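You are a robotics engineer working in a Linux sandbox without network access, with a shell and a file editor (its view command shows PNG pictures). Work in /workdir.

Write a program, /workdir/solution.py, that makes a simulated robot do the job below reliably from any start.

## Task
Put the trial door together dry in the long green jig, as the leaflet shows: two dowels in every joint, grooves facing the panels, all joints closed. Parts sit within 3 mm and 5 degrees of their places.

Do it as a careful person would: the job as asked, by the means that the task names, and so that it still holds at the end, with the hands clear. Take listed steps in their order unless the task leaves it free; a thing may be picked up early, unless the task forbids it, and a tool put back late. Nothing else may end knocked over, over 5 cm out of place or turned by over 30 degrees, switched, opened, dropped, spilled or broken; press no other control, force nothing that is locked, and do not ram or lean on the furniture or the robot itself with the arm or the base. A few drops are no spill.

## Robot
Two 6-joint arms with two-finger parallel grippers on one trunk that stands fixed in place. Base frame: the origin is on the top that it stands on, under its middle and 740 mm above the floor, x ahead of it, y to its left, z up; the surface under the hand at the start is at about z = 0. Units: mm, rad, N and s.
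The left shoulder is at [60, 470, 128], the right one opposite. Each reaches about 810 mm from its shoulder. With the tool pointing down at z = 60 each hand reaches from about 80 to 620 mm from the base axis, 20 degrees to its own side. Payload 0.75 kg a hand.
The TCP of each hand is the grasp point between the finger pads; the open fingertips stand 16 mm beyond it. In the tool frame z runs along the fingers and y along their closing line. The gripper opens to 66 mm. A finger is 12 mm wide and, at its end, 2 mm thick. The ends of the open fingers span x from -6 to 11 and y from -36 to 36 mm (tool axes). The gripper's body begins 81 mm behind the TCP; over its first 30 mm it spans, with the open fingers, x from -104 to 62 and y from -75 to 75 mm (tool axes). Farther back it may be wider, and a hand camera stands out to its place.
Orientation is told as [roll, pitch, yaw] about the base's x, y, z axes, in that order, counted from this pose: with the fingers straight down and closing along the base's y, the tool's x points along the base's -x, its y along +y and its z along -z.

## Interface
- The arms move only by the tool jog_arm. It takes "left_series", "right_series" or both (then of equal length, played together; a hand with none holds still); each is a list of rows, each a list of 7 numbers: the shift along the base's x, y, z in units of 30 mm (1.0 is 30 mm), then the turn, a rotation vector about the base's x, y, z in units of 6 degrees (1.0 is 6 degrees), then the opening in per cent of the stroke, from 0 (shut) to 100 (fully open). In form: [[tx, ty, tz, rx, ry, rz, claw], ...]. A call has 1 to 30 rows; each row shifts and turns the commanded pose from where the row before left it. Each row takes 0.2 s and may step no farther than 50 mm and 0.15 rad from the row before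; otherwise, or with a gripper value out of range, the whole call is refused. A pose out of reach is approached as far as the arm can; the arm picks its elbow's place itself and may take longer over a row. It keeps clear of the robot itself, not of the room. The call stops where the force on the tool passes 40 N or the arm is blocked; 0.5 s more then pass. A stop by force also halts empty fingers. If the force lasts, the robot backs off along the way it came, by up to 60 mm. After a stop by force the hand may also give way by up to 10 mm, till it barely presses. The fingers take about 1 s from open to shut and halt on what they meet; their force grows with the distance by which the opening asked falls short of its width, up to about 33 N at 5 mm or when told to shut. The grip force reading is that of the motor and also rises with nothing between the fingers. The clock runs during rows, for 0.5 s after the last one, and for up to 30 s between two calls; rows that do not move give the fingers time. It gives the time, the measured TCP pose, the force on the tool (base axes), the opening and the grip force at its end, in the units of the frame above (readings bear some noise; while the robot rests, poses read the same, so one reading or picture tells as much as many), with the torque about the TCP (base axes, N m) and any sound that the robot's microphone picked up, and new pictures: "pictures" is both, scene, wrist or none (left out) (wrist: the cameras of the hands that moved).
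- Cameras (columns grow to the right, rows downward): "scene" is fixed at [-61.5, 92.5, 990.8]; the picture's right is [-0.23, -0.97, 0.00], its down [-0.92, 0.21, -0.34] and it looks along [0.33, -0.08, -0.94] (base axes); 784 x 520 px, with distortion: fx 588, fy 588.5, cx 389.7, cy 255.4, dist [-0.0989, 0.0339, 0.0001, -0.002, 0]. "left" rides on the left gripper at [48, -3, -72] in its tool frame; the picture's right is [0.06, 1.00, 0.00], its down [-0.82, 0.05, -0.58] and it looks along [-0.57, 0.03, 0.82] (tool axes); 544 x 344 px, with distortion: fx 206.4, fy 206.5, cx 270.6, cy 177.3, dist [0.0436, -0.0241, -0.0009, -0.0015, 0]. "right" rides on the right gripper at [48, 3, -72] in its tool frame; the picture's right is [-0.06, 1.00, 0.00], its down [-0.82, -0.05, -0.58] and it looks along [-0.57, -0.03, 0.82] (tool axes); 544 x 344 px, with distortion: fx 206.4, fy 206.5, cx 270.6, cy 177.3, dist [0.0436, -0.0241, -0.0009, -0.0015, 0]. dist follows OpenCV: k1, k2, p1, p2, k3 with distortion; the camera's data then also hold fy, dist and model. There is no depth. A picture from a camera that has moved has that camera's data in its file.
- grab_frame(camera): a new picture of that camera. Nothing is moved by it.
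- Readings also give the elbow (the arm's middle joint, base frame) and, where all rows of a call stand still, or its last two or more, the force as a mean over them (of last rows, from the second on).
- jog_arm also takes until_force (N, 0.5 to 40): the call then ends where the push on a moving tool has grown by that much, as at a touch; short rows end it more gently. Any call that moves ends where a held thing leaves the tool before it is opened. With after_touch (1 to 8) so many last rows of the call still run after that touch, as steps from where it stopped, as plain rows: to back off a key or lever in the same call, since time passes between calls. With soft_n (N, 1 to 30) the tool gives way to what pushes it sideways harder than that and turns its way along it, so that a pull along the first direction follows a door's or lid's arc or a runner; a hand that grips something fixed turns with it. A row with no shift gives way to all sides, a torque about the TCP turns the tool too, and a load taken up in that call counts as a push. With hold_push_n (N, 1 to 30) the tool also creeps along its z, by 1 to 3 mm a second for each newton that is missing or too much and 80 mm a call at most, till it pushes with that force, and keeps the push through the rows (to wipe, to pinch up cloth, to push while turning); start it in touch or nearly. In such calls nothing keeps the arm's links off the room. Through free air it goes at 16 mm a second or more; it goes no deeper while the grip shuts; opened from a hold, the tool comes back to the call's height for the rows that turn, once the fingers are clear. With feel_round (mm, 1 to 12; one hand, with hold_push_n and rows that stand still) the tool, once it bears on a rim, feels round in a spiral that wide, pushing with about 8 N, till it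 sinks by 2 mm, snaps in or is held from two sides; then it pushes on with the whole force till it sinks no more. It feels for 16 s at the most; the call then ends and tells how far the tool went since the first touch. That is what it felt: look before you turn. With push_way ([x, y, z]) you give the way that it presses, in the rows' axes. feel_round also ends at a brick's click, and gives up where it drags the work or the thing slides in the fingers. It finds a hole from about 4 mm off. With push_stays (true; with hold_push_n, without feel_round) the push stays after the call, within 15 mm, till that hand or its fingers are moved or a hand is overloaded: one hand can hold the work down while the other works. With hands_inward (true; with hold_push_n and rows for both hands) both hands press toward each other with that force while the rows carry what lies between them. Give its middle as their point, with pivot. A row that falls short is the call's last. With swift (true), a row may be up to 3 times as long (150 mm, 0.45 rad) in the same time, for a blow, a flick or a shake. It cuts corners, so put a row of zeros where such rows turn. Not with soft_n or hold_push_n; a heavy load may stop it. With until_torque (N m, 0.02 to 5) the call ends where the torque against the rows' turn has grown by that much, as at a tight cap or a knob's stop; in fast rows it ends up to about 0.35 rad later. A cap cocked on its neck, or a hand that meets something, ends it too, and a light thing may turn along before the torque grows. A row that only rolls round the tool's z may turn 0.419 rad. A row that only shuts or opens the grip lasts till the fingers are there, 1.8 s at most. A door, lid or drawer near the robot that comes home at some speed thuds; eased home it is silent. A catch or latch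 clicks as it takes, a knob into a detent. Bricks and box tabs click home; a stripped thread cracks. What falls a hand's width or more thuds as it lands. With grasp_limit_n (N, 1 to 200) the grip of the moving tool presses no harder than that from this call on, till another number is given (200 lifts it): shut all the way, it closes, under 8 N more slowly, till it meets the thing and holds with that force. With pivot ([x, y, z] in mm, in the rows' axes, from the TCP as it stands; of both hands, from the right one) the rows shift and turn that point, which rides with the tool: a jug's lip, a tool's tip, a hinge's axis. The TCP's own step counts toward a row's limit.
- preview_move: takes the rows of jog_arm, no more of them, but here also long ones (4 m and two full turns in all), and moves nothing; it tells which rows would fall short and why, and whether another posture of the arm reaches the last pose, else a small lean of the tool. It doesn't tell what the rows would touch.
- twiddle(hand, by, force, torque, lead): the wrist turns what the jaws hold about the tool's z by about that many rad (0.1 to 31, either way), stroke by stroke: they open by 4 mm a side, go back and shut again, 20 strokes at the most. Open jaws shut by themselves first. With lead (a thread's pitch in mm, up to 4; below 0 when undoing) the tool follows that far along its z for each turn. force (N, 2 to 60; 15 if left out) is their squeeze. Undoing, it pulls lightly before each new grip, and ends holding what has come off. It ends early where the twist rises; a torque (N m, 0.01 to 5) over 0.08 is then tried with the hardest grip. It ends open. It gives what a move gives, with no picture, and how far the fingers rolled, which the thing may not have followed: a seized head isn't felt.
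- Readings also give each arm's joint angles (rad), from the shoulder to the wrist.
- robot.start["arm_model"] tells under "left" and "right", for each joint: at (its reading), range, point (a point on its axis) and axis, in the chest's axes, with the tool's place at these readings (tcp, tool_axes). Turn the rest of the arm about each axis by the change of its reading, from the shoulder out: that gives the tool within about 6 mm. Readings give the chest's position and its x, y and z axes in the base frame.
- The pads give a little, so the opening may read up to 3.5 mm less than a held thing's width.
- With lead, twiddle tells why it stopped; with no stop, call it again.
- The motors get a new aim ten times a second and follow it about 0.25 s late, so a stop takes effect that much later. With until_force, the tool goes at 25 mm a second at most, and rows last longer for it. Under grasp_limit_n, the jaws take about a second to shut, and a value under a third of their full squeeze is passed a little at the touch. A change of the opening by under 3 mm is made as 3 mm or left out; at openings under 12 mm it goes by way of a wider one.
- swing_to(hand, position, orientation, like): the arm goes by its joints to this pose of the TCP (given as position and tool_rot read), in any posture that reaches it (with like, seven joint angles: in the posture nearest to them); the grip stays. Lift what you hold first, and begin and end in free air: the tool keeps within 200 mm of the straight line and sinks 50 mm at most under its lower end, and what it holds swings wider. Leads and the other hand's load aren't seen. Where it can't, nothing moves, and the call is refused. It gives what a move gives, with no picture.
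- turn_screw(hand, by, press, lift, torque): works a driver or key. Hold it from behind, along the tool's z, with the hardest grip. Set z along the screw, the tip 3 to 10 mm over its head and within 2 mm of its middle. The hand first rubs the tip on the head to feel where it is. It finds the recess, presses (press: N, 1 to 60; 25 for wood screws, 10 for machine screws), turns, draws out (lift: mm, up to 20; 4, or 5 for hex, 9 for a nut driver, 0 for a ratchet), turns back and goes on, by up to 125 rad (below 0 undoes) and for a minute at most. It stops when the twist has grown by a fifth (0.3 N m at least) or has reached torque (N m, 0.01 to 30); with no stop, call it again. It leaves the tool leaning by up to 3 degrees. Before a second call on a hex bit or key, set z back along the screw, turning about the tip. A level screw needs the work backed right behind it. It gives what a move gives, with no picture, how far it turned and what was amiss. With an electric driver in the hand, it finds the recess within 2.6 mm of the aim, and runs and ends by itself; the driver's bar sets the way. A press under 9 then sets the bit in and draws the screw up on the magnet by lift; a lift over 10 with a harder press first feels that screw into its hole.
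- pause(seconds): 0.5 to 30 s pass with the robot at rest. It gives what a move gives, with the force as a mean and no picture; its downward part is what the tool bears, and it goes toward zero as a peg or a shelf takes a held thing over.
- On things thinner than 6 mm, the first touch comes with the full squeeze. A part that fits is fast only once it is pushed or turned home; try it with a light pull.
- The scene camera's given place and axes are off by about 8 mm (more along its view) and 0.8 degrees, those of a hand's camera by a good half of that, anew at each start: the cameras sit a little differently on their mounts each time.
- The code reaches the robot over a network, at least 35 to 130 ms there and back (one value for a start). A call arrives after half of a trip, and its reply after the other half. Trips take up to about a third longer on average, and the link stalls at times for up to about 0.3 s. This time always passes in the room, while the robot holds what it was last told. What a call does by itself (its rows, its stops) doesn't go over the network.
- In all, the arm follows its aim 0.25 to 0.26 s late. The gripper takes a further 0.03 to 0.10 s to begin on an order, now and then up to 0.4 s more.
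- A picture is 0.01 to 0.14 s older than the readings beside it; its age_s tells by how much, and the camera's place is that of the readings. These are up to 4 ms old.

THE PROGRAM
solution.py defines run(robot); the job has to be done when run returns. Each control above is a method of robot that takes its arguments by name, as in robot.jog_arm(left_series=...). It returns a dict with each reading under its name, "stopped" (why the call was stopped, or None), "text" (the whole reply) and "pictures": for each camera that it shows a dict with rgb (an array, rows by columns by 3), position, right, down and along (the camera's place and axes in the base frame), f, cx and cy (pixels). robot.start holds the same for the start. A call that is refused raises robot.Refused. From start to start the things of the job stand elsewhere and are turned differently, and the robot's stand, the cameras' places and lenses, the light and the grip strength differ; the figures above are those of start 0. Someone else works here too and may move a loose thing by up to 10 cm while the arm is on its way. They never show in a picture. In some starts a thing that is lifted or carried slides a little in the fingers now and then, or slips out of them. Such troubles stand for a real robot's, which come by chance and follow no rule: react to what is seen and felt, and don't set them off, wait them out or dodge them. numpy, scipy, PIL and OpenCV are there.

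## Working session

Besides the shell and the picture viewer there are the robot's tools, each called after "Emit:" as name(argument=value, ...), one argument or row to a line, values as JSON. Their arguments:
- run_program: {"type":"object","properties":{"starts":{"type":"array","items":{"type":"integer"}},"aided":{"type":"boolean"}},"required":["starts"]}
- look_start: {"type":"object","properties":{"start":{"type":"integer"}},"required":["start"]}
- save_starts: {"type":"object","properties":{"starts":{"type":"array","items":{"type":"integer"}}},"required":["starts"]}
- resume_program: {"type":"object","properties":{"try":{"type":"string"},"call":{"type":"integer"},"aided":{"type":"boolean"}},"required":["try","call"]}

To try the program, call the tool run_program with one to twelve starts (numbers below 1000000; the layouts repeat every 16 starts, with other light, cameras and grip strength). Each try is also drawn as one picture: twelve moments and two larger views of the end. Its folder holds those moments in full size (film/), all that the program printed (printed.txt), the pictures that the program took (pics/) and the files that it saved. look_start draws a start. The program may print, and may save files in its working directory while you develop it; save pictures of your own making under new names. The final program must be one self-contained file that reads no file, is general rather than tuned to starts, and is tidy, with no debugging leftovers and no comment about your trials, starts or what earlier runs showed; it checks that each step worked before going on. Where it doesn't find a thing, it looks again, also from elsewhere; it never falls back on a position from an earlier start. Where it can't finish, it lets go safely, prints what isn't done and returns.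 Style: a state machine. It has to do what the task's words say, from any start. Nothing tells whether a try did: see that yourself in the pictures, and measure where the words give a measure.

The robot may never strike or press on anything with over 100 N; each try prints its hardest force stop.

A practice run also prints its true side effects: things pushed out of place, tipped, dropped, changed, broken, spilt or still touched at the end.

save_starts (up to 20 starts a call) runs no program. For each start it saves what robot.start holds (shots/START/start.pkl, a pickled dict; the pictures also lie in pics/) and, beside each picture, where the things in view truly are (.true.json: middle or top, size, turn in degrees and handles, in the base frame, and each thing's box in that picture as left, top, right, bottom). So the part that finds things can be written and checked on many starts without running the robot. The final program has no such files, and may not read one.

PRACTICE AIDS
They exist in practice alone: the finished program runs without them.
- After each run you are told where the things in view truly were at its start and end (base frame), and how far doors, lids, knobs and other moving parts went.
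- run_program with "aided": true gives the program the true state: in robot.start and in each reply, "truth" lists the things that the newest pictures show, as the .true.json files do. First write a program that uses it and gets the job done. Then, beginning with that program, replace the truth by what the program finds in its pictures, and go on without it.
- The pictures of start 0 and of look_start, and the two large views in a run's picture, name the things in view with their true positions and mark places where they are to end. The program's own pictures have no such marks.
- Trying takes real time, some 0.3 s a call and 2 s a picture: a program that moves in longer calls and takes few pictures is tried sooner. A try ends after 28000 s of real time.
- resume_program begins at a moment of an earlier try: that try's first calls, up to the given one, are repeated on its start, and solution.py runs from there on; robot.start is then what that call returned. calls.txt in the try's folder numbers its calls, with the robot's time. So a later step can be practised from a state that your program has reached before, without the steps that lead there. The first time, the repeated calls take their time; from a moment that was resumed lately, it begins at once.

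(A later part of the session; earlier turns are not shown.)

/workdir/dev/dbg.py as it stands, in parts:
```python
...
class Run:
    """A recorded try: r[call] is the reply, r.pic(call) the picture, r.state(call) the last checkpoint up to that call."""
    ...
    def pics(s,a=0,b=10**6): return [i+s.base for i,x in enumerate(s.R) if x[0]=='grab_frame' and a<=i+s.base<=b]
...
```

```bash
cd /workdir && sed -n 1,330p src/f_job.py
```

```text
# ----------------------------------------------------------------------------------- the job

HOME = {"left": pose((350, 460, 300), pointing(-45)), "right": pose((340, -540, 300), pointing(60))}
SLIDE_HEIGHT = 27.0  # above its seat, at which a part is slid onto its neighbour
APPROACH = 13.0  # the gap up to which a part is carried before it is aimed by sight

# How far a part is likely to shift and turn, in its own axes, from one look to the next.
HELD_PLAY = (0.01, 0.12, 0.2, 0.003, 0.0005, 0.0003)
SEATED_PLAY = {LOWER_RAIL: (0.01, 0.06, 0.02, 1e-4, 3e-4, 2e-5), DOWEL: (0.005, 0.005, 0.01, 1e-4, 1e-4, 0),
               STILE: (0.01, 0.01, 0.04, 0.001, 0.003, 3e-4), MUNTIN: (0.01, 0.01, 0.04, 0.001, 0.003, 3e-4),
               PANEL: (0.02, 0.1, 0.1, 0.001, 0.003, 2e-4), UPPER_RAIL: (0.3, 0.1, 0.2, 0.001, 0.002, 0.001)}

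# Where the left hand looks round from, counted from the jig's middle, with heading and tilt.  The right mirrors it.
OUTLOOKS = (((-40, 170, 260), 0, 0), ((60, 290, 290), -90, 0), ((-10, 170, 270), 50, 0), ((-80, 130, 140), 0, 20),
            ((-30, 150, 120), -70, 0), ((0, 170, 200), -90, 30), ((110, 190, 260), -20, 0))


class Piece:
    """A place in the door: what goes there, on which piece it sits and where, and which hand puts it there."""

    def __init__(self, name, shape, hand, support, seat, sideways=0):
        self.name, self.shape, self.hand, self.support, self.seat = name, shape, hand, support, seat
        self.sideways = sideways  # it is slid in from the left (1) or right (-1), so that groove and panel meet
        self.body, self.grip, self.setbacks = None, None, 0
        self.entry = {LOWER_RAIL: JIG_TOP - JIG_FLOOR, PANEL: GROOVE_DEEP, UPPER_RAIL: DOWEL_LONG - UPRIGHT_BORE,
                      DOWEL: support and support.shape.size[2] - seat[2, 3]}.get(shape, DOWEL_LONG - RAIL_BORE)


def leaflet(jig, first_side):
    """The pieces in the leaflet's order.

    Uprights and panels, whose order is free, begin on the given side.  The uprights come up once
    more before the top rail, to be checked for leaning.
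    """
    rail = Piece("bottom rail", LOWER_RAIL, "left", jig, pose(JIG_FLOOR * Z))
    groove = RAIL_HIGH - GROOVE_DEEP
    filling = [Piece("right stile", STILE, "left", rail, pose((0, JOINTS[2], RAIL_HIGH))),
               Piece("right panel", PANEL, "right", rail, pose((0, JOINTS[2] / 2, groove))),
               Piece("muntin", MUNTIN, "left", rail, pose((0, JOINTS[1], RAIL_HIGH))),
               Piece("left panel", PANEL, "right", rail, pose((0, JOINTS[0] / 2, groove))),
               Piece("left stile", STILE, "left", rail, pose((0, JOINTS[0], RAIL_HIGH)) @ HALF_TURN)]
    lower, upper = [], []
    for upright, hand in zip(filling[::-2], ("left", "left", "right")):
        for y in sorted(HOLES, reverse=hand == "right"):
            bore = pose(upright.seat[:3, 3] + y * Y)
            lower.append(Piece("dowel under the " + upright.name, DOWEL, hand, rail, raised(bore, -RAIL_BORE)))
            upper.append(Piece("dowel in the " + upright.name, DOWEL, hand, upright,
                               inv(upright.seat) @ raised(bore, UPRIGHT_LONG - UPRIGHT_BORE)))
    top = Piece("top rail", UPPER_RAIL, "right", rail, pose((RAIL_HIGH + UPRIGHT_LONG) * Z))
    filling = filling[::-SIDE[first_side]]
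    for piece in filling[1:]:
        piece.sideways = -SIDE[first_side]
    return [rail, *lower, *filling, *upper, *filling[::2], top]


class Job:
    """The state machine.  Each state is a method that returns the name of the next one."""

    def __init__(self, robot):
        self.rig = Rig(robot)
        self.world = self.rig.world
        self.state, self.watched = "survey", {}
        self.todo, self.done = [], []
        self.jig = self.rack = self.piece = self.part = self.hand = None

    def run(self):
        while self.state:
            if self.state != 'take_stock': save(self, '%s %s t=%.0f' % (self.state, self.piece and self.piece.name, self.rig.reply['time_s']))
            try:
                self.state = getattr(self, self.state)()
            except Trouble as trouble:
                log('TROUBLE', self.state, trouble)
                self.failed, self.trouble, self.state = self.state, trouble, "recover"

    # -- looking

    def outlooks(self, hand):
        middle, side = self.world.place(self.jig)[:3, 3] * (1, 1, 0), SIDE[hand]
        return [pose(middle + np.multiply(place, (1, side, 1)), pointing(heading * side, tilt))
                for place, heading, tilt in OUTLOOKS]

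    def look(self, cameras, spread, about, others=()):
        """Takes pictures and fits the things in them, the part last.  Tells the share of its outline that is found."""
        world, pictures = self.world, [self.rig.picture(camera) for camera in cameras]
        shares = [agreement(world, pictures, body) for body in (self.jig, self.rack)]
        for body in others:
            shares.append(track(world, pictures, body, SEATED_PLAY[body.shape], 0 * Z))
        shares.append(track(world, pictures, self.part, spread, about))
        log('  look', np.round(shares, 2)); save(self)
        return shares[-1]

    def watch(self, hand, target, other_poses):
        """Puts a hand's camera where it sees a point from the front, out of the other arm's way."""
        world, side = self.world, SIDE[hand]
        space = Space(self.rig, hand, other_poses=[world.tool(OTHER[hand]), *other_poses], opening=66.0)
        last, there = self.watched.get(hand, (np.inf, None))
        if norm(target - last) < 30 and span(world.tool(hand), there) < 15 and space.room(there) > 10:
            return
        views = product((180, 210, 250, 300, 360), (45, 33, 57, 22, 70, 12), (72, 60, 82, 48), (12, 34))
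        for distance, swing, slant, dip in sorted(views, key=lambda v: v[0] + 2 * abs(v[1] - 45) + 2 * abs(v[2] - 72)):
            heading = (swing - 90) * side
            sight, axes = pointing(heading, slant)[:, 2] * distance, pointing(heading, slant - dip)
            T = pose(target - sight - axes @ world.mount[hand].value[:3, 3], axes)
            if space.room(T, 5) > 20 and world.cast(target - sight, sight[None])[0][0] > 1 - 45 / distance:
                log('  watch', hand, distance, swing, slant, dip)
                self.rig.arms[hand].opening, self.watched[hand] = 66.0, (target, T)
                return self.rig.travel(hand, T)
        raise Trouble("there is no place to watch from")

    def make_way(self, hand, poses):
        """Sends the other arm home if it is in the way of these poses."""
        other = OTHER[hand]
        if Space(self.rig, other, floor=0.0, ignore=self.world.bodies, other_poses=poses).room(self.world.tool(other)) < 15:
            self.rig.travel(other, HOME[other])

    # -- the piece in hand

    def seat(self, piece=None):
        piece = piece or self.piece
        return self.world.place(piece.support.body) @ piece.seat

    def plumb(self, piece=None):
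        """A piece's seat if the door stood exactly upright on its bottom rail."""
        piece = piece or self.piece
        return self.plumb(piece.support) @ piece.seat if piece.support.shape in (STILE, MUNTIN) else self.seat(piece)

    def hover(self, gap):
        """The part's pose at a gap from where it first meets the door."""
        side = self.piece.sideways
        if not side:
            return self.seat() @ pose((self.piece.entry + gap) * Z)
        return self.seat() @ pose((0, side * (gap + 4), SLIDE_HEIGHT + 2)) @ turn(-3.5 * DEG * side * X, self.lip())

    def poised(self):
        """The pose from which the shoulder alone lowers the part to where it enters the door."""
        way = self.rig.effects(self.hand, self.in_tool())[:, 1]
        gap = np.clip(self.height() - self.piece.entry, 4, 5.5)
        sunk = 3.5 if (self.piece.shape, self.piece.support.shape) == (DOWEL, LOWER_RAIL) else 0.5
        return shifted(self.seat() @ pose((self.piece.entry - sunk) * Z), way / way[2] * (gap + sunk))

    def lip(self):
        """The point of the part that first meets the door."""
        return -self.piece.sideways * self.piece.shape.size[1] / 2 * Y

    def in_tool(self, point=(0, 0, 0)):
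        return apply(self.part.place.value, point)

    def pinch(self):
        """The point of the part that lies between the fingers."""
        return apply(inv(self.world.place(self.part)) @ self.world.tool(self.hand), FINGERTIP - 4 * Z) * (0, 1, 1)

    def neighbours(self):
        """The seated bodies round the present piece's place, from the bottom up."""
        piece = self.piece
        return [p.body for p in dict.fromkeys(self.done) if p is not piece and (p.shape, piece.shape) != (DOWEL, DOWEL)
                and abs((inv(self.seat()) @ self.seat(p))[1, 3]) < (p.shape.size[1] + piece.shape.size[1]) / 2 + 20]

    def miss(self, goal, point=(0, 0, 0)):
        """By how much a point of the part, and its axes, are off a pose, in the jig's axes."""
        off = difference(self.world.place(self.part) @ pose(point), goal @ pose(point))
        return (off.reshape(2, 3) @ self.world.place(self.jig)[:3, :3]).ravel()

    def height(self):
        return self.miss(self.seat())[2]

    def pinched(self):
        return abs(self.rig.width(self.hand) - self.piece.shape.size[0] + 1) < 2.2

    def tool_for(self, place):
        return place @ inv(self.part.place.value)

    def look_at_door(self, slack=1.0):
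        """Fits the seated part and its neighbours, which may have been pushed a little, from both hands."""
        spread = np.multiply(slack, SEATED_PLAY[self.piece.shape])
        return self.look([OTHER[self.hand], self.hand], spread, 0 * Z, self.neighbours())

    def look_at_load(self, slack=1.0, alone=False):
        """Fits the held part, which may have slid in the fingers."""
        if not self.pinched():
            raise Trouble("the part has left the hand")
        cameras, others = ([self.hand], []) if alone else ([OTHER[self.hand], self.hand], self.neighbours())
        return self.look(cameras, np.multiply(slack, HELD_PLAY), self.pinch(), others)

    def nudge(self, goal, point, limits):
        """Moves the part unseen till it should be within limits of a pose."""
        for _ in range(4):
            if (np.abs(self.miss(goal(), point)) < limits).all():
                return
            self.rig.nudge(self.hand, self.tool_for(goal()), self.in_tool(point), limits)
            log('   nudge', fd(self.miss(goal(), point)))

    def settle(self, goal, point, leeway):
        """Moves the part till it is seen near a pose, which is reckoned anew after each look."""
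        _, long, high = self.piece.shape.size
        limits = np.r_[leeway, 1.5, min(3 / long, 2.5 / high, 0.025), min(2.5 / high, 0.025), min(1.6 / long, 0.025)]
        for attempt in range(6):
            self.nudge(goal, point, limits)
            self.look_at_load()
            log('  align', fd(self.miss(goal(), point)))
            if (np.abs(self.miss(goal(), point)) < limits * (1.1 + 0.15 * attempt)).all():
                return
        raise Trouble("the part cannot be brought into line")

    def bring(self, goal, point, leeway):
        """Moves the empty hand straight to a pose, till a point of it is within so much of its place."""
        self.rig.go(self.hand, goal, step=7)
        for _ in range(5):
            if (np.abs(apply(goal, point) - apply(self.world.tool(self.hand), point)) < leeway).all():
                return
            self.rig.nudge(self.hand, goal, point, (*leeway, 0.025, 0.025, 0.025))

    def close_on(self, place):
        """Grips the part, taking it to be at this place."""
        rig, world, hand = self.rig, self.world, self.hand
        self.bring(place @ self.piece.grip, FINGERTIP, (0.8, 0.8, 1))
        rig.jaws(hand, 0.0)
        log('  width', rig.width(hand), rig.reply[hand + '_gripper_force'])
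        if not self.pinched():
            raise Trouble("the fingers did not close on the part")
        held, pinch = inv(world.tool(hand)) @ world.place(self.part), self.pinch()
        held = turn(np.cross(held[:3, 0], Y * np.sign(held[1, 0])), apply(held, pinch)) @ held
        held[1, 3] -= apply(held, pinch)[1]
        world.put(self.part, hand, held, (0.3, 0.4, 0.4, 0.01, 0.01, 0.008), pinch)

    def choose_grip(self, hand, sources):
        """One of the part's poses, and a pose of the tool in its axes that suits it there and at its seat."""
        shape, side, places = self.piece.shape, SIDE[hand], (self.hover(APPROACH), self.seat())
        space = Space(self.rig, hand, 5.0, [self.part], [HOME[OTHER[hand]]], shape.size[0] + 16)
        facing = HALF_TURN if self.seat()[0, 0] < 0 else np.eye(4)
        depths = {DOWEL: (11,), LOWER_RAIL: (13,)}.get(shape, (20, 16, 12))
        offsets = [y for y in (0, 5, -5, 15, 30, 40, 46) if abs(y) < max(shape.size[1] / 2 - 12, 1)]
        best, least = (None, None), np.inf
        for depth, offset, tilt in product(depths, offsets, range(0, 63, 3)):
            cost = tilt + abs(offset) - depth
            grip = facing @ pose((0, offset * side, shape.size[2] - depth), pointing(-90 * side, tilt)) @ pose(-FINGERTIP)
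            if cost >= least or (shape.distance(apply(grip, HAND_BALLS[:, :3])) < HAND_BALLS[:, 3] + 3).any():
                continue
            cost += 2 * max(48 - inverse(hand, places[0] @ grip)[2] / DEG, 0)
            later = min(space.room(place @ grip, 7) for place in places)
            for source in sources:
                room = min(later, *(space.room(raised(source @ grip, up), 4) for up in (0, 25, 50)))
                if room > -1 and cost + 4 * max(5 - room, 0) < least:
                    best, least = (source, grip), cost + 4 * max(5 - room, 0)
                    log('  grip', hand, depth, offset, tilt, round(room, 1), round(inverse(hand, places[0] @ grip)[2] / DEG))
        return best

    # -- states

    def survey(self):
        """Finds the jig and the rack, and learns the arms' errors while the hands look round."""
        rig, world = self.rig, self.world
        for hand in SIDE:
            if world.tool(hand)[2, 3] < 280:
                rig.play({hand: [raised(rig.arms[hand].aim, up) for up in (20, 40, 60)]})
            rig.swing(hand, inverse(hand, HOME[hand]))
        scene, *pictures = (rig.picture(camera) for camera in ("scene", *SIDE))
        self.jig, self.rack = (find_standing(world, [scene], [shape], spread=(10, 30, 1.5, 0.002, 0.002, 0.05))[0]
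                               for shape in (JIG, RACK))
        self.rack.shape = FULL_RACK
        for body in (self.jig, self.rack):
            if world.place(body)[0, 0] < 0:
                world.turn_about(body)
        for count in range(len(OUTLOOKS)):
            rig.free_move({hand: rig.line(hand, [self.outlooks(hand)[count]]) for hand in SIDE})
            for hand in SIDE:
                picture = rig.picture(hand)
                if count == 0:
                    world.see_fingers(picture)
                    world.mask(picture)
                if count in (0, 3) and hand == "left":
                    for body in (self.jig, self.rack):
                        world.loosen(body, (1, 8, 0.5, 0.001, 0.001, 0.003))
                fits = [world.observe(picture, body) for body in (self.jig, self.rack)]
                log('  look', hand, ' '.join('%.2f/%d' % x for x in fits))
                pictures += [picture] * bool(world.tool(hand)[2, 3] > 230)
        self.pictures = [world.mask(picture) for picture in pictures]
        # The row of dowels also fits one place along.
        places, scores = [self.rack.place.value @ pose(k * RACK_PITCH * Y) for k in range(-2, 3)], []
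        for self.rack.place.value in places:
            scores.append(agreement(world, self.pictures, self.rack, need=np.inf))
        self.rack.place.value = places[int(np.argmax(scores))]
        log('rack', np.round(scores, 2))
        world.fade(world.scene, 1.0, np.diag(np.repeat([3, 0.003], 3) ** 2))
        for body in (self.jig, self.rack):
            world.observe(scene, body)
        self.pictures.append(scene)
        rig.take(rig.reply)
        return "take_stock"

    def take_stock(self):
        """Finds the parts, and tells the rails apart by their bores and the uprights by their grooves."""
        rig, world, pictures = self.rig, self.world, self.pictures
        rails = find_standing(world, pictures, [UPPER_RAIL, LOWER_RAIL], 2)
        uprights = find_standing(world, pictures, [ANY_UPRIGHT], 3)
        find_standing(world, pictures, [PANEL], 2)
        floor = RAIL_HIGH - GROOVE_DEEP
        bores = [min(shade(world, pictures, rail, [(0, y + d, floor) for d in HOLES], 8 * Y) for y in JOINTS)
                 for rail in rails]
        rails[int(np.argmin(bores))].shape = LOWER_RAIL
        rig.take(rig.reply)
        top = np.mean([apply(world.place(body), UPRIGHT_LONG * Z) for body in uprights], 0)
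        for place, heading, tilt in (((0, -45, 50), 60, 0), ((0, 10, 50), -90, 25)):
            rig.travel("left", pose(top + place, pointing(heading, tilt)))
            pictures.append(rig.picture("left"))
            world.observe(pictures[-1], self.jig)
        world.bodies = [body for body in world.bodies if body not in uprights]
        uprights = find_standing(world, pictures, [ANY_UPRIGHT], 3)
        ends = np.array([[shade(world, pictures, body, [(0, y, UPRIGHT_LONG - z) for z in range(10, 100, 10)], 4.5 * X)
                          for y in (WIDE / 2, -WIDE / 2)] for body in uprights])
        log('bores', np.round(bores, 2), 'ends', np.round(ends, 2).tolist())
        for body, (ahead, behind) in zip(uprights, ends):
            body.shape = MUNTIN if max(ahead, behind) == ends.max(1).min() else STILE
            if behind < ahead:
                world.turn_about(body)
        rig.take(rig.reply)
        log('jig', fmt(world.place(self.jig)), [world.errors[h][0].value / DEG for h in SIDE])
        log('\n'.join('%s %s' % (b.shape.size, fmt(inv(world.place(self.jig)) @ world.place(b))) for b in world.bodies[1:]))
        self.rack.shape, self.pictures = RACK, []
        for y, *_ in FULL_RACK.pegs:
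            world.add(DOWEL, pose((0, y, RACK_FLOOR)), (0.2, 0.2, 0.3, 0.005, 0.005, 1e-4), self.rack)
        jig = Piece("jig", JIG, None, None, np.eye(4))
        jig.body = self.jig
        self.todo = leaflet(jig, "left" if world.place(self.jig)[1, 3] > 25 else "right")
        return "choose"

    def choose(self):
        """Picks the next piece, a part for it, and the way to grip that part."""
        world = self.world
        if not self.todo:
```

```bash
cd /workdir && sed -n 330,620p src/f_job.py
```

```text
        if not self.todo:
            return "finish"
        self.piece = piece = self.todo[0]
        self.part, self.hand = piece.body, piece.hand
        if piece.body:
            return "revisit"
        spare = [b for b in world.bodies if b.shape is piece.shape and b.bearer in (None, self.rack)]
        if not spare:
            return "search"
        self.part = max(spare, key=lambda b: world.place(b)[:3, 1] @ self.seat()[:3, 1] if piece.shape is STILE else
                        world.place(b)[1, 3] * (SIDE[piece.hand] if piece.shape is DOWEL else 1))
        source = world.place(self.part)
        sources = [source] + [source @ HALF_TURN] * (piece.shape is not STILE)
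        for hand in (piece.hand, OTHER[piece.hand]):
            source, piece.grip = self.choose_grip(hand, sources)
            if source is not None:
                if source is not sources[0]:
                    world.turn_about(self.part)
                self.hand = piece.hand = hand
                return "reach"
        raise Trouble("there is no way to grip the part")

    def reach(self):
        """Brings the open hand over the part and looks at it from close by."""
        rig, world, hand, part, grip = self.rig, self.world, self.hand, self.part, self.piece.grip
        self.make_way(hand, [raised(world.place(part) @ grip, up) for up in (0, 60)] + [self.hover(APPROACH) @ grip])
        rig.arms[hand].opening = part.shape.size[0] + 16
        rig.travel(hand, raised(world.place(part) @ grip, 45))
        play = {DOWEL: SEATED_PLAY[DOWEL], PANEL: (0.5, 0.3, 0.3, 0.001, 0.004, 0.004)}
        share = self.look([hand], play.get(part.shape, (0.3, 0.3, 0.05, 3e-4, 0.001, 0.002)), 0 * Z)
        if share < (0.2 if part.shape is DOWEL else 0.55):
            raise Trouble("the part is not where it was")
        return "grasp"

    def grasp(self):
        """Grips the part and lifts it straight out of its holder, and clear of the leaflet."""
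        rig, hand = self.rig, self.hand
        self.close_on(self.world.place(self.part))
        start, space = self.world.tool(hand), Space(rig, hand)
        for up in range(55, 200, 15):
            if space.gaps(raised(start, up))[:len(FIXTURES)].min() > 10 or space.room(raised(start, up + 15)) < -100:
                break
        rig.go(hand, raised(start, 36), step=6)
        rig.go(hand, raised(start, up))
        self.look_at_load(2, alone=True)
        log('  held', up, fd(difference(self.piece.grip @ self.part.place.value, np.eye(4))))
        return "carry"

    def carry(self):
        """Takes the part to the door, and the other hand to where it can watch."""
        poses = [self.tool_for(self.hover(APPROACH)), self.tool_for(self.seat())]
        self.make_way(self.hand, poses)
        self.rig.travel(self.hand, poses[0])
        self.rig.relax(self.hand)
        self.watch(OTHER[self.hand], apply(self.hover(0), self.lip()), poses)
        self.look_at_load(2)
        log('  held', fd(difference(self.piece.grip @ self.part.place.value, np.eye(4))))
        return "slide" if self.piece.sideways else "poise"

    def slide(self):
        """Slides the part's lower end onto its neighbour; as the hand goes on, the upper end follows."""
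        rig, hand, lip = self.rig, self.hand, self.lip()
        self.settle(lambda: self.hover(5), lip, (0.9, 1.5))
        path = rig.line(hand, [self.tool_for(self.hover(-9))], step=0.35)
        rig.sweep(hand, path, self.in_tool(lip), (2.8, 0))
        lifted, top = pose(SLIDE_HEIGHT * Z), lip + 150 * Z
        log('  slid', fd(self.miss(self.seat() @ lifted, lip)), rig.force(hand))
        self.look_at_load(3)
        log('  slid', fd(self.miss(self.seat() @ lifted, lip)))
        goal = self.seat() @ lifted @ turn(0.6 * self.miss(self.seat())[3] * X, top)
        rig.sweep(hand, rig.line(hand, [self.tool_for(goal @ pose(unit(lip)))], step=0.7), self.in_tool(top), (1, 0))
        self.look_at_load(3)
        log('  swung', fd(self.miss(self.seat() @ lifted, lip)), fd(self.miss(self.seat() @ lifted, top)), rig.force(hand))
        return "poise"

    def poise(self):
        """Aims the part at its seat; a part that has been slid on is guided by its neighbour."""
        across, along = {LOWER_RAIL: (0.8, 1), PANEL: (0.5, 1.2), DOWEL: (0.45, 0.45)}.get(self.piece.shape, (0.6, 0.6))
        self.settle(self.poised, 0 * Z, (1.3 if self.piece.sideways else across, along))
        return "lower"

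    def lower(self):
        """Lowers the part onto the door, and rocks it there till it enters."""
        rig, hand, piece = self.rig, self.hand, self.piece
        rig.sweep(hand, rig.sink(hand, self.in_tool(), self.height() - piece.entry + 3), self.in_tool())
        log('  lower', fd(self.miss(self.seat())), rig.force(hand))
        for sway in (0, 1.2, 2.0):
            rig.sweep(hand, rig.sink(hand, self.in_tool(), 0.5), self.in_tool(), (sway, sway), 4 if sway else 6)
            log('  lower', sway, fd(self.miss(self.seat())), rig.force(hand))
            if self.height() < piece.entry - 1.8:
                return "push"
        raise Trouble("the part does not enter")

    def push(self):
        """Pushes the part on as far as the grip allows, and stands an upright straight."""
        rig, hand, shape = self.rig, self.hand, self.piece.shape
        if shape is DOWEL:
            rig.sweep(hand, rig.sink(hand, FINGERTIP, 0.5), FINGERTIP, force=8)
        for _ in range(4 * (shape is not DOWEL)):
            before = self.height()
            if before < 1.5:
                break
            path = rig.line(hand, [self.tool_for(raised(self.seat(), max(before - 4, 0)))], step=1)
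            rig.sweep(hand, path, FINGERTIP, (0, 1 if shape is PANEL else 2), 4 if shape is PANEL else 7)
            log('  pushed', fd(self.miss(self.seat())), fd(self.miss(self.seat(), self.pinch()))[:2], rig.force(hand))
            if self.height() > before - 1:
                break
        rig.relax(hand)
        if shape in (STILE, MUNTIN):
            self.look_at_load(2)
            log('  seen', fd(self.miss(self.seat())))
            self.nudge(lambda: raised(self.seat(), self.height()), self.pinch(), (0.5, 0.5, 3, 0.05, 0.05, 0.05))
        return "release"

    def release(self):
        rig, world, hand, piece = self.rig, self.world, self.hand, self.piece
        height = max(self.height(), 0)
        rig.jaws(hand, piece.shape.size[0] + 14)
        spread = {DOWEL: (0.15, 0.15, 0.5, 0.01, 0.01, 1e-4), LOWER_RAIL: (0.15, 0.8, 0.5 + height, 0.002 + height / 200, 0.003, 0.001),
                  PANEL: (0.3, 1.5, 3, 0.01, 0.012, 0.004)}.get(piece.shape, (0.2, 0.25, 3, 0.008, 0.012, 0.005))
        world.put(self.part, piece.support.body, raised(piece.seat, height), spread)
        piece.body = self.part
        rig.go(hand, raised(world.tool(hand), 20 if piece.shape is DOWEL else 34), step=10)
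        if piece.shape is DOWEL and piece.support.shape is not LOWER_RAIL:
            log('  stands', self.look_at_door(), fd(self.miss(self.seat())))
        return "press" if piece.shape in (DOWEL, UPPER_RAIL) else "check"

    def press(self):
        """Presses the part home with the fingertips."""
        shape = self.piece.shape
        spots = [(y, 0) for y in ((0,) if shape is not UPPER_RAIL else JOINTS)]
        if shape is UPPER_RAIL:
            spots = [(JOINTS[2], 6), (JOINTS[0], 3)] + spots[::-1]
        for y, height in spots:
            top = np.array([0, y, shape.size[2]])
            self.bear_on(top, self.touch(top), height)
        return "check"

    def attend(self, spot):
        """Brings the hand that reaches it most steeply over a point of the seated part.  Tells the tool's axes."""
        rig, shape = self.rig, self.piece.shape
        top = apply(raised(self.seat(), self.height() + 4), spot)
        ways = product(range(0, 60, 3), [self.hand] if shape is DOWEL else SIDE)
        for tilt, hand in sorted(ways, key=lambda way: way[0] + 10 * (way[1] != self.hand)):
            goal = pose(top, pointing(-90 * SIDE[hand], tilt)) @ pose(-FINGERTIP)
            if inverse(hand, goal)[2] > 50 * DEG:
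                break
        self.hand = hand
        if span(self.world.tool(hand), goal) > 45:
            poses = [raised(goal, up) for up in (20, -25)]
            self.make_way(hand, poses)
            rig.arms[hand].opening = shape.size[0] + 20
            rig.travel(hand, poses[0])
            self.watch(OTHER[hand], top - shape.size[2] / 2 * Z, poses)
            self.look_at_door()
        return goal[:3, :3]

    def touch(self, spot):
        """Sets the fingertips on a point of the part.  Tells their point of touch."""
        rig, world, shape, axes = self.rig, self.world, self.piece.shape, self.attend(spot)
        top = apply(raised(self.seat(), self.height()) if shape is DOWEL else world.place(self.part), spot)
        hand, tip = self.hand, FINGERTIP + X * min(-30 * axes[2, 0], 3.5 if shape is DOWEL else 5)
        rig.jaws(hand, 7.0 if shape.size[0] == THICK else 0.0)
        way = rig.effects(hand, tip)[:3, 1]
        self.bring(pose(top + 4 * way / way[2], axes) @ pose(-tip), tip, (0.6, 0.8 if shape is DOWEL else 1.5, 1.5))
        rig.sweep(hand, rig.sink(hand, tip, (apply(world.tool(hand), tip) - top)[2]), tip)
        return tip

    def bear_on(self, spot, tip, wanted):
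        """Presses harder and harder till a point of the part is down to a height, or sinks no more near its seat.

        The fingertips sway so that the dowels do not jam, and steer so that the door stays plumb.
        """
        rig, world, hand, shape = self.rig, self.world, self.hand, self.piece.shape
        seen = apply(self.seat() if shape is DOWEL else world.place(self.part), spot)
        plumb = apply(self.plumb(), spot)
        aim = np.append((apply(world.tool(hand), tip) + plumb - seen)[:2], apply(self.seat(), spot)[2])
        off, drift, home = apply(world.tool(hand), tip) - aim, np.zeros(2), False
        for force in (10, 14, 18, 21, 24, *[26 + min(self.piece.setbacks, 3)] * 7):
            before, stray = off[2], off[:2] - np.clip(off[:2], -0.4, 0.4)
            path = [rig.steer(hand, tip, np.append(-np.clip(stray, -2, 2) - drift * force, -0.5))]
            rig.sweep(hand, path, tip, (0.8, 1.1) if shape is DOWEL else (0, 1.6), force)
            off = apply(world.tool(hand), tip) - aim
            drift = np.clip(drift + 0.5 * (off[:2] - np.clip(off[:2], -0.7, 0.7)) / force, -0.2, 0.2)
            log('  press', hand, round(tip[0], 1), spot[1], force, off, rig.force(hand))
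            home = off[2] < wanted + 0.8 or (before - 0.35 < off[2] < 3 and force > 15)
            if home:
                break
        if off[2] > -3.5:
            rig.sweep(hand, [rig.steer(hand, tip, np.append(-np.clip(off[:2], -2, 2) - drift * 5, 0))], tip, force=5)
            self.part.place.value = raised(self.part.place.value, max(off[2] - 0.5, 0) * (not home or wanted > 0) - self.height())
        rig.relax(hand)
        log('  left at', apply(world.tool(hand), tip) - aim)
        rig.sweep(hand, rig.sink(hand, tip, -8), tip)
        rig.go(hand, raised(world.tool(hand), 12 + max(before - off[2], 0) * (off[2] < -3.5)), step=8)
        if off[2] < -3.5:
            raise Trouble("the fingers found nothing to press on")
        if not home:
            raise Trouble("the part does not go home")

    def revisit(self):
        """Brings both hands back to a piece that is already in the door."""
        self.world.loosen(self.part, (0.1, 0.1, 0.5, 0.006, 0.012, 0.002))
        self.attend(self.piece.shape.size[2] * Z)
        return "check"

    def check(self):
        """Measures how the part sits."""
        piece = self.piece
        share = 1 if piece.shape is DOWEL else self.look_at_door()
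        off = self.miss(self.seat(), piece.shape.size[2] * Z)
        log('  RESULT', piece.name, fd(off), round(share, 2))
        if share < 0.4:
            raise Trouble("the part is not seen in its place")
        if off[2] + abs(off[3]) * piece.shape.size[1] / 2 > (2.5 if piece.shape is PANEL else 1.8):
            raise Trouble("the part is not home")
        if piece.shape in (STILE, MUNTIN) and max(abs(off[:2])) > (0.8 + 0.3 * piece.setbacks if piece in self.done else 3):
            raise Trouble("the part leans")
        self.done.append(self.todo.pop(0))
        piece.setbacks = 0
        return "choose"

    def regrip(self):
        """Closes the fingers where the seated part ought to stand."""
        top = self.piece.shape.size[2] * Z
        axes = self.attend(top)
        place = raised(self.seat(), self.height())
        self.piece.grip = inv(place) @ pose(apply(place, top - 13 * Z), axes) @ pose(-FINGERTIP)
        self.rig.jaws(self.hand, self.piece.shape.size[0] + 20)
        self.close_on(place)
        return "push"

    def recover(self):
        """Backs out of a step that went wrong, and picks the state to go on from."""
        rig, world, hand, piece = self.rig, self.world, self.hand, self.piece
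        if piece is None or piece.setbacks >= 5:
            return "give_up"
        piece.setbacks += 1
        if self.failed == "press":
            rig.go(hand, raised(world.tool(hand), 10), step=5)
            self.look_at_door()
            return "press" if piece.setbacks < 3 else "give_up"
        if self.failed == "check":
            return "press" if "home" in str(self.trouble) and piece.shape is not LOWER_RAIL else "regrip"
        if self.part and self.part.bearer == hand and self.pinched():
            if self.failed in ("slide", "poise", "lower"):
                up = SLIDE_HEIGHT if piece.sideways else piece.entry + 6
                rig.go(hand, raised(world.tool(hand), up - self.height()), step=4)
                self.look_at_load(3)
                if not piece.sideways or (self.failed == "lower" and piece.setbacks % 3):
                    return "poise"
                rig.go(hand, self.tool_for(self.hover(APPROACH)), step=4)
            return "carry"
        rig.jaws(hand, piece.shape.size[0] + 16)
        if self.failed in ("grasp", "regrip"):
            rig.go(hand, raised(world.tool(hand), 45), step=10)
        return "revisit" if piece.body and self.part.bearer != hand else "search" if piece.shape is not DOWEL and piece.setbacks < 3 else "give_up"

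    def search(self):
        """Looks for the part anew, from more and more places."""
        rig, world, pictures = self.rig, self.world, []
        if self.part in world.bodies:
            world.bodies.remove(self.part)
        self.part = self.piece.body = None
        for outlooks in ((0, 1), (2, 6)):
            for hand in SIDE:
                for T in [self.outlooks(hand)[k] for k in outlooks] + [HOME[hand]]:
                    if Space(rig, hand, opening=66.0).room(T) > 20:
                        rig.arms[hand].opening = 66.0
                        rig.travel(hand, T)
                        pictures.append(rig.picture(hand))
            pictures.append(rig.picture("scene"))
            found = find_standing(world, pictures, [self.piece.shape])
            rig.take(rig.reply)
            if found:
                return "choose"
        raise Trouble("the part cannot be found")

    def give_up(self):
        print("Not done:", self.todo[0].name, "-", self.trouble)

    def finish(self):
        for hand in SIDE:
            self.rig.travel(hand, HOME[hand])


def run(robot):
    Job(robot).run()
```

```bash
cd /workdir && cat dev/lq dev/go.py dev/mk.py dev/rec.py && dev/lq 029_start0 0 200 | cut -c1-170 | head -70
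```

```text
#!/bin/bash
# lq run from to: terse log
/workdir/dev/lr $1 $2 $3 130 | grep -v 'lead\|nudge\| grip\| look\|width\| watch\|## [cglprs][ahroeul][aeilorswc]' 
@recorded
def run(robot):
    if 'RESUME' in globals():
        job=resume(robot)
        if 'time_s' in robot.start: job.rig.take(robot.start)
    else: job=Job(robot)
    try: job.run()
    finally:
        print('state',job.state,job.piece and job.piece.name,'done',len(job.done))
"""mk.py script [try call]: builds solution.py from src, the recorder and a dev script."""
import sys,glob,pickle,base64
s=''.join(open(f).read() for f in sorted(glob.glob('/workdir/src/[a-z]_*.py')))
if len(sys.argv)>1:
    s+=open('/workdir/dev/rec.py').read()+open(sys.argv[1]).read()
if len(sys.argv)>2:
    ck=pickle.load(open(f'/workdir/runs/{sys.argv[2]}/ck.pkl','rb'))[1]; n=int(sys.argv[3])
    s+='\nRESUME=(%d,%r)\n'%(n,base64.b64encode(ck[n]))
open('/workdir/solution.py','w').write(s); compile(s,'solution','exec')


import pickle, time, traceback, io, base64, zlib
np.set_printoptions(precision=2,suppress=True,linewidth=200)
_LOG=open('log.txt','w')
_REC=[]
_BASE=[0]
def ncall(): return _BASE[0]+len(_REC)-1
def log(*a): print('[%d]'%ncall(),*a,file=_LOG,flush=True)
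def fmt(T): return '%s %s'%(np.round(T[:3,3],1),np.round(Rotation.from_matrix(T[:3,:3]).as_euler('xyz',degrees=True),2))
def fd(d): return np.round(np.r_[d[:3],d[3:]/DEG],2)
def extra(t): return [l for l in t.split('\n') if not l.startswith(('left_','right_','chest','time_s')) and 'joints allow' not in l]
class Recorder:
    def __init__(s,robot): s._r=robot; s.start=robot.start; s.Refused=robot.Refused; _REC.append(('start',{},robot.start))
    def __getattr__(s,n):
        def f(**k):
            r=getattr(s._r,n)(**k); _REC.append((n,k,r))
            if r.get('stopped'): log('STOP',r['stopped'][:150])
            return r
        return f
class _P(pickle.Pickler):
    def persistent_id(s,o):
        if isinstance(o,Recorder): return 'ROBOT'
        if isinstance(o,Shape) or (isinstance(o,type) and o.__module__==Shape.__module__):
            return next(k for k,v in globals().items() if v is o)
def dumps(o):
    b=io.BytesIO(); _P(b).dump(o); return zlib.compress(b.getvalue(),1)
_CK={}
def save(o,name=''):
    _CK[ncall()]=dumps(o); log('CHECKPOINT',name)
def resume(robot):
    class U(pickle.Unpickler):
        def persistent_load(s,k): return robot if k=='ROBOT' else globals()[k]
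    _BASE[0]=RESUME[0]
    return U(io.BytesIO(zlib.decompress(base64.b64decode(RESUME[1])))).load()
def _pack():
    out=[]
    for n,k,r in _REC:
        r=dict(r); r['pictures']={c:dict(p,rgb=cv2.imencode('.png',np.ascontiguousarray(p['rgb']))[1]) for c,p in (r.get('pictures') or {}).items()}
        out.append((n,k,r))
    pickle.dump(out,open('rec.pkl','wb')); pickle.dump((_BASE[0],_CK),open('ck.pkl','wb'))
def recorded(main):
    def run(robot):
        t0=time.time()
        try: main(Recorder(robot))
        except Exception: log(traceback.format_exc()); print(traceback.format_exc()[-300:])
        log('real',time.time()-t0); _pack()
    return run
[6] fit [ 79. 400.4 36.1] [332.7 -63.8 0.1] [-0.01 -0.01 -0.06] 90
[6] fit [ 79. 400.4 36.1] [ 360. -464. 0.] [ 0. 0. 88.72] 16
[6] fit [ 79. 400.4 36.1] [ 360. -464. 0.] [ 0. 0. 86.43] 15
[6] fit [ 79. 400.4 36.1] [ 360. -464. 0.] [ 0. 0. 87.57] 14
[6] fit [ 79. 400.4 36.1] [ 405. -398. 0.] [ 0. 0. 45.79] 12
[6] fit [ 79. 400.4 36.1] [ 405. -398. 0.] [ 0. 0. 44.65] 12
[6] fit [ 79. 400.4 36.1] [ 405. -398. 0.] [ 0. 0. 43.5] 11
[6] fit [ 79. 400.4 36.1] [ 486. -470. 0.] [ 0. 0. 67.83] 10
[6] fit [ 79. 400.4 36.1] [ 486. -470. 0.] [ 0. 0. 66.68] 10
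[6] fit [ 79. 400.4 36.1] [ 486. -470. 0.] [ 0. 0. 68.97] 7
[6] fit [ 24. 351. 20.] [233. -55. -0.5] [ 0.01 -0. -0.21] 81
[6] fit [ 24. 351. 20.] [ 231. -248. 0.] [ 0. 0. -179.46] 36
[6] fit [ 24. 351. 20.] [ 306. -500. 0.] [0. 0. 0.] 33
[6] fit [ 24. 351. 20.] [ 306. -500. 0.] [0. 0. 1.31] 31
[6] fit [ 24. 351. 20.] [ 306. -500. 0.] [ 0. 0. -1.31] 31
[6] fit [ 24. 351. 20.] [ 294. -371. 0.] [ 0. 0. 90.43] 14
[6] fit [ 24. 351. 20.] [ 294. -371. 0.] [ 0. 0. 89.13] 12
[6] fit [ 24. 351. 20.] [ 294. -371. 0.] [ 0. 0. 87.82] 11
[6] fit [ 24. 351. 20.] [336. 253. 0.] [ 0. 0. 89.45] 10
[6] fit [ 24. 351. 20.] [336. 253. 0.] [ 0. 0. 86.84] 8
[6] fit [ 24. 351. 20.] [336. 253. 0.] [ 0. 0. 88.15] 6
[27] rack [0.43 0.49 0.57 0.6 0.5 ]
[27] fit [ 12. 346. 42.] [368.9 259.3 7.7] [-0.4 -0.41 91.12] 77
[27] fit [ 12. 346. 42.] [ 377.5 -259.4 6.7] [-0.32 0.63 90.57] 74
[27] fit [ 12. 346. 42.] [484. 140. -0.5] [-0.17 -0.23 2.33] 43
[27] fit [ 12. 346. 42.] [485.3 138.9 -2.3] [-0.07 -0.35 2.38] 42
[27] fit [ 12. 346. 42.] [485.7 138.9 -2.1] [-0.03 -0.22 2.46] 42
[27] fit [ 12. 346. 42.] [493.6 -47.6 1.9] [-0.07 -0.22 5.72] 31
[27] fit [ 12. 346. 42.] [ 657. -209. 5.] [ 0. 0. 90.41] 30
[27] fit [ 12. 346. 42.] [ 666.6 -210.4 8.5] [ 0.2 -0.03 90.24] 28
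[27] fit [ 12. 346. 42.] [486.5 -40.1 4.3] [-0.42 -0.23 2.86] 24
[27] fit [ 12. 346. 42.] [ 653.1 -206.1 3.2] [-0.24 0.08 92.13] 23
[27] fit [ 12. 346. 42.] [486.2 -40.1 4.5] [-0.41 -0.17 3.07] 23
[27] fit [ 12. 346. 42.] [459. 208. 5.] [ 0. 0. 101.68] 22
[27] fit [ 12. 346. 42.] [ 657. -209. 5.] [ 0. 0. 89.09] 22
[27] fit [ 12. 346. 42.] [456.8 213.1 5.7] [ 0.04 0.06 90.4 ] 21
[27] fit [ 12. 346. 42.] [459. 208. 5.] [ 0. 0. 100.35] 21
[27] fit [ 12. 346. 42.] [456.1 213.4 5.2] [-0.02 0.18 90.45] 20
[27] fit [ 12. 346. 42.] [ 657. -209. 5.] [ 0. 0. 91.74] 20
[27] fit [ 12. 346. 42.] [456.1 213.3 5.6] [ 0.03 0.06 90.37] 19
[27] fit [ 12. 346. 42.] [ 657. -209. 5.] [ 0. 0. 89.09] 19
[27] fit [ 12. 346. 42.] [487.1 143.4 1.6] [ 0.04 -0.04 0.42] 18
[27] fit [ 12. 346. 42.] [459. 208. 5.] [ 0. 0. 101.68] 15
[27] fit [ 12. 346. 42.] [490.4 143.9 2.8] [ 0.09 -0.13 -5.4 ] 15
[27] fit [ 12. 346. 42.] [495. 142. 5.] [0. 0. 2.32] 13
[27] fit [ 12. 42. 180.05] [413.7 343.7 7. ] [-0.18 -0.35 0.4 ] 67
[27] fit [ 12. 42. 180.05] [ 30. -14. 5.] [ 0. 0. 10.91] 29
[27] fit [ 12. 42. 180.05] [ 30. -14. 5.] [ 0. 0. -10.91] 28
[27] fit [ 12. 42. 180.05] [297. 136. 5.] [ 0. 0. -2.73] 26
[27] fit [ 12. 42. 180.05] [492. 496. 5.] [ 0. 0. 114.59] 25
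[27] fit [ 12. 42. 180.05] [ 30. -14. 5.] [0. 0. 0.] 23
[27] fit [ 12. 42. 180.05] [492. 496. 5.] [ 0. 0. 125.51] 22
[27] fit [ 12. 42. 180.05] [108. 475. 5.] [ 0. 0. 19.1] 21
[27] fit [ 12. 42. 180.05] [114. 340. 5.] [ 0. 0. 150.06] 18
[27] fit [ 12. 42. 180.05] [492. 496. 5.] [ 0. 0. 103.68] 17
[27] fit [ 12. 42. 180.05] [297.4 136.9 6.7] [-0.03 0.11 9.27] 17
[27] fit [ 12. 42. 180.05] [ 36. 319. 5.] [ 0. 0. 92.76] 16
[27] fit [ 12. 42. 180.05] [ 36. 319. 5.] [ 0. 0. 81.85] 15
[27] fit [ 12. 42. 180.05] [297. 136. 5.] [ 0. 0. 19.1] 13
[27] fit [ 12. 42. 180.05] [108. 475. 5.] [ 0. 0. -2.73] 11
[27] fit [ 12. 42. 180.05] [ 36. 319. 5.] [ 0. 0. 70.94] 11
[27] fit [ 12. 42. 180.05] [128.1 344.7 5. ] [ 0.39 -0.32 128.11] 10
[27] fit [ 12. 42. 180.05] [114. 340. 5.] [ 0. 0. 139.15] 9
[27] fit [ 12. 42. 180.05] [108. 475. 5.] [0. 0. 8.19] 9
[27] fit [ 12. 42. 180.05] [ 63. 472. 5.] [ 0. 0. 57.3] 0
[27] fit [ 12. 42. 180.05] [ 63. 472. 5.] [ 0. 0. 68.21] 0
[27] fit [ 12. 42. 180.05] [ 63. 472. 5.] [ 0. 0. 46.38] 0
[27] fit [ 5. 118. 188.] [ 360.6 -328.1 8.3] [ 0.1 1.16 91.44] 63
[27] fit [ 5. 118. 188.] [ 363.5 -404.4 9.7] [ 0.63 -1.35 89.86] 44
[27] fit [ 5. 118. 188.] [ 362.8 -404.4 10. ] [ 0.66 -1.4 89.59] 43
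```

```bash
cd /workdir && cat dev/dbg.py dev/z.py dev/sh.py; ls; ls tries | tail -30
```

```text
import sys,pickle,glob,time
exec(''.join(open(f).read() for f in sorted(glob.glob('/workdir/src/[a-z]_*.py'))))
np.set_printoptions(precision=2,suppress=True,linewidth=200)
def toolof(d,h): return pose(d[h+'_position'],Rotation.from_euler('xyz',d[h+'_tool_rot']).as_matrix()@TOOL_DOWN)
def picof(d,c):
    return Picture(c,d['pictures'][c],d)
def worldof(d):
    return World(picof(d,'scene').told,{h:inv(toolof(d,h))@picof(d,h).told for h in SIDE},{h:read_posture(d,h) for h in SIDE})
def sheet(ims,c,name='/workdir/pics/a.png'):
    H=max(i.shape[0] for i in ims);W=max(i.shape[1] for i in ims)
    ims=[cv2.copyMakeBorder(i,0,H-i.shape[0],0,W-i.shape[1],0) for i in ims]
    while len(ims)%c: ims.append(ims[0]*0)
    cv2.imwrite(name,np.vstack([np.hstack(ims[i:i+c]) for i in range(0,len(ims),c)])[:,:,::-1])
def overlay(w,p,sc=2,bodies=None):
    im=p.rgb.copy(); im[~p.free]=im[~p.free]//2+np.uint8([0,0,60])
    im=cv2.resize(im,None,fx=sc,fy=sc,interpolation=cv2.INTER_CUBIC)
    for b in bodies or w.bodies:
        P=w.outline(p,b)[0]; q=np.round((p.pixels(apply(w.view(p,b)[0],P))+.5)*sc-.5).astype(int); [cv2.circle(im,(int(a),int(b)),int(sc//3),(255,0,255),-1) for a,b in q]
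    return im
def loadrec(run):
    R=pickle.load(open(f'/workdir/runs/{run}/rec.pkl','rb')); out=[]; last=None
    for n,k,r in R:
        if 'time_s' in r: last=r
        d=dict(last); d.update(call=n,args=k,text=r['text'],pictures={c:dict(p,rgb=cv2.imdecode(p['rgb'],1)) for c,p in r['pictures'].items()}); out.append(d)
    return out
def extra(t): return [l for l in t.split('\n') if not l.startswith(('left_','right_','chest','time_s')) and 'joints allow' not in l]
import io,zlib
def fmt(T): return '%s %s'%(np.round(T[:3,3],1),np.round(Rotation.from_matrix(T[:3,:3]).as_euler('xyz',degrees=True),2))
def fd(d): return np.round(np.r_[d[:3],d[3:]/DEG],2)
class Run:
    """A recorded try: r[call] is the reply, r.pic(call) the picture, r.state(call) the last checkpoint up to that call."""
    def __init__(s,name):
        s.R=pickle.load(open(f'/workdir/runs/{name}/rec.pkl','rb')); s.base,s.ck=pickle.load(open(f'/workdir/runs/{name}/ck.pkl','rb'))
    def __getitem__(s,n):
        i=n-s.base; c,k,r=s.R[i]; last=next(x[2] for x in s.R[i::-1] if 'time_s' in x[2])
        return dict(last,call=c,args=k,text=r['text'],pictures={c:dict(p,rgb=cv2.imdecode(p['rgb'],1)) for c,p in r['pictures'].items()})
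    def pics(s,a=0,b=10**6): return [i+s.base for i,x in enumerate(s.R) if x[0]=='grab_frame' and a<=i+s.base<=b]
    def pic(s,n,w=None):
        d=s[n]; p=picof(d,list(d['pictures'])[0]); return w.mask(p) if w else p
    def state(s,n):
        class U(pickle.Unpickler):
            def persistent_load(s,k): return None if k=='ROBOT' else globals().get(k,Job)
        return U(io.BytesIO(zlib.decompress(s.ck[max([k for k in s.ck if k<=n] or [min(s.ck)])]))).load()
def crop(im,c,half,sc=1):
    c=(np.array(c)*sc).astype(int); h=(np.array(half)*sc).astype(int)
    im=cv2.copyMakeBorder(im,h[1],h[1],h[0],h[0],0); c=np.clip(c,0,np.array(im.shape[1::-1])-2*h)
    return im[c[1]:c[1]+2*h[1],c[0]:c[0]+2*h[0]]
def label(im,t):
    im=np.ascontiguousarray(im); cv2.putText(im,str(t),(3,14),0,.5,(0,255,255),1); return im
"""z.py cols scale half run:call[o][@z] ...: crops round the present seat (o = overlay)"""
exec(open('/workdir/dev/dbg.py').read())
ims=[]; sc=float(sys.argv[2]); half=int(sys.argv[3]); R={}
for a in sys.argv[4:]:
    if ':' in a: name,a=a.split(':')
    a,*z=a.split('@'); r=R.setdefault(name,None) or Run(name); R[name]=r
    n=int(a.rstrip('o')); j=r.state(n); w=j.world; p=r.pic(n,w)
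    im=overlay(w,p,sc) if a.endswith('o') else cv2.resize(p.rgb,None,fx=sc,fy=sc,interpolation=cv2.INTER_CUBIC)
    cam=w.camera(p)[0]; pt=np.array([0,0,float(z[0]) if z else 25.])+j.lip()
    c=p.pixels(apply(inv(cam)@j.seat(),pt)); im=crop(im,c,(half,half),sc)
    if cam[2,1]>0: im=im[::-1,::-1]
    ims.append(label(im,name[-1]+':'+str(n)))
sheet(ims,int(sys.argv[1]))
"""sh.py run cols scale call... : overlays of the world as it stood after each picture (call suffixed r = raw)"""
exec(open('/workdir/dev/dbg.py').read()); exec(open('/workdir/dev/x0.py').read())
r=Run(sys.argv[1]); ims=[]; sc=float(sys.argv[3])
for a in sys.argv[4:]:
    a,*c=a.split(':'); n=int(a.rstrip('r')); p=r.pic(n)
    if a.endswith('r'): im=cv2.resize(p.rgb,None,fx=sc,fy=sc,interpolation=cv2.INTER_CUBIC)
    else:
        s=r.state(n); w=getattr(s,'w',None) or s.world; w.mask(p); im=overlay(w,p,sc)
    if c: c=list(map(int,c[0].split(','))); im=crop(im,c[:2],c[2:],sc)
    ims.append(label(im,n))
sheet(ims,int(sys.argv[2]))
dev
pics
runs
shots
solution.py
src
start0ls: cannot access 'tries': No such file or directory
```

```bash
cd /workdir && sed -i "s/grep -v 'lead/grep -v ' fit \\\\|lead/" dev/lq && dev/lq 029_start0 28 200 | cut -c1-150 | head -50; python3 -c "
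exec(open('dev/dbg.py').read())
r=Run('029_start0'); print([(n,r[n]['args']['camera'][0]) for n in r.pics(28,200)])"
```

```text
[32] bores [0.41 0.83] ends [[0.38, 0.31], [0.51, 1.0], [0.47, 0.92]]
[32] jig [328.4 -13.2 0.5] [-0.13 -0.07 1.34] [array([-3.07, -1.43, 1.57, 3.33, 0.63, -0.35]), array([-0.97, -2.05, 2.4 , -0.59, -
[32] [ 24. 351. 42.3] [-99.1 23.1 -0.7] [0.13 0.02 0.05]
[ 12. 346. 42.] [ 45.4 269.4 7.9] [-0.38 -0.65 90.23]
[ 12. 346. 42.] [ 43.6 -249.4 5.9] [-0.27 0.44 89.7 ]
[ 5. 118. 188.] [ 24.9 -315.8 7.2] [-0.06 0.95 89.74]
[ 12. 42. 180.05] [ 18.3 355.3 7.1] [ -0.05 0.56 -179.71]
[ 12. 42. 180.05] [ 92.9 355.4 7.9] [ 0.08 -0.53 0.02]
[ 12. 42. 180.05] [-56.8 355.6 6.2] [ -0.09 0.45 177.01]
[39] held 145 [0.03 0.49 2.48 0.28 0.72 0.22]
[45] held [0.03 0.45 2.59 0.26 0.68 0.12]
[48] align [-0.89 0.21 0.01 0.46 -0.18 -0.04]
[51] align [-0.42 0.28 0.01 0.05 0.34 -0.02]
[52] lower [ 0.6 -0.5 22.55 -0.13 0.23 -0. ] [ 1.7 -2.7 1.8]
[53] lower 0 [ 0.7 0.66 15.13 0.47 0.56 0.05] [-1.3 3.5 1.35]
[54] pushed [ 0.84 2.65 13.11 0.13 -0.28 0.07] [0.68 2.58] [ 2.2 -2.1 0.3]
[55] pushed [ 1.97 -2.48 12.92 -0.55 -0.36 0.12] [ 1.77 -2.19] [ 1.1 1.8 13.6]
[60] wider 5 0.85
[60] RESULT bottom rail [-0.05 0.54 13.89 -3.47 -0.04 -0.01] 0.85
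[60] TROUBLE check the part is not home
[60] ## regrip bottom rail t=154
[68] pushed [ 2.72 -1.55 13.33 -0.26 -0.35 0.05] [ 2.52 -1.41] [-0.2 3.7 11.6]
[73] RESULT bottom rail [ 0.07 -0. 11.19 -4.27 0.02 -0.02] 0.81
[73] TROUBLE check the part is not home
[73] ## regrip bottom rail t=175
[79] pushed [ 2.39 -0.92 10.81 -0.28 -0.23 -0.04] [ 2.26 -0.76] [-0.4 3.2 13.3]
[84] RESULT bottom rail [ 0.11 0.79 11.38 -4.14 0.04 -0.01] 0.79
[84] TROUBLE check the part is not home
[84] ## regrip bottom rail t=195
[93] pushed [ 1.79 -1.16 10.8 -0.36 -0.35 -0. ] [ 1.6 -0.96] [-3.7 11.3 7.8]
[98] wider 5 0.72
[98] RESULT bottom rail [ 0.07 0.87 14.32 -1.58 0.04 -0. ] 0.72
[98] TROUBLE check the part is not home
[98] ## regrip bottom rail t=217
[107] pushed [ 1.86 -2.98 13.96 -0.55 -0.32 0.04] [ 1.66 -2.63] [-1. 6.6 9.9]
[112] RESULT bottom rail [ 0.19 -0.95 13.84 -0.81 0.1 0.03] 0.75
[112] TROUBLE check the part is not home
[112] ## regrip bottom rail t=240
[116] pushed [ 1.32 -0.91 13.55 -0.45 -0.32 -0.06] [ 1.15 -0.67] [ 1.4 3.2 14.2]
[116] RELAX REFUSED
[120] RESULT bottom rail [-0.04 0.63 14.05 -3.61 -0.03 -0.01] 0.74
[120] TROUBLE check the part is not home
[120] ## give_up bottom rail t=256
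[120] real 519.7384157180786
[(29, 'l'), (32, 'l'), (34, 'l'), (39, 'l'), (44, 'r'), (45, 'l'), (47, 'r'), (48, 'l'), (50, 'r'), (51, 'l'), (59, 'r'), (60, 'l'), (72, 'r'), (73, 'l'), (83, 'r'), (84, 'l'), (97, 'r'), (98, 'l'), (111, 'r'), (112, 'l'), (119, 'r'), (120, 'l')]
```

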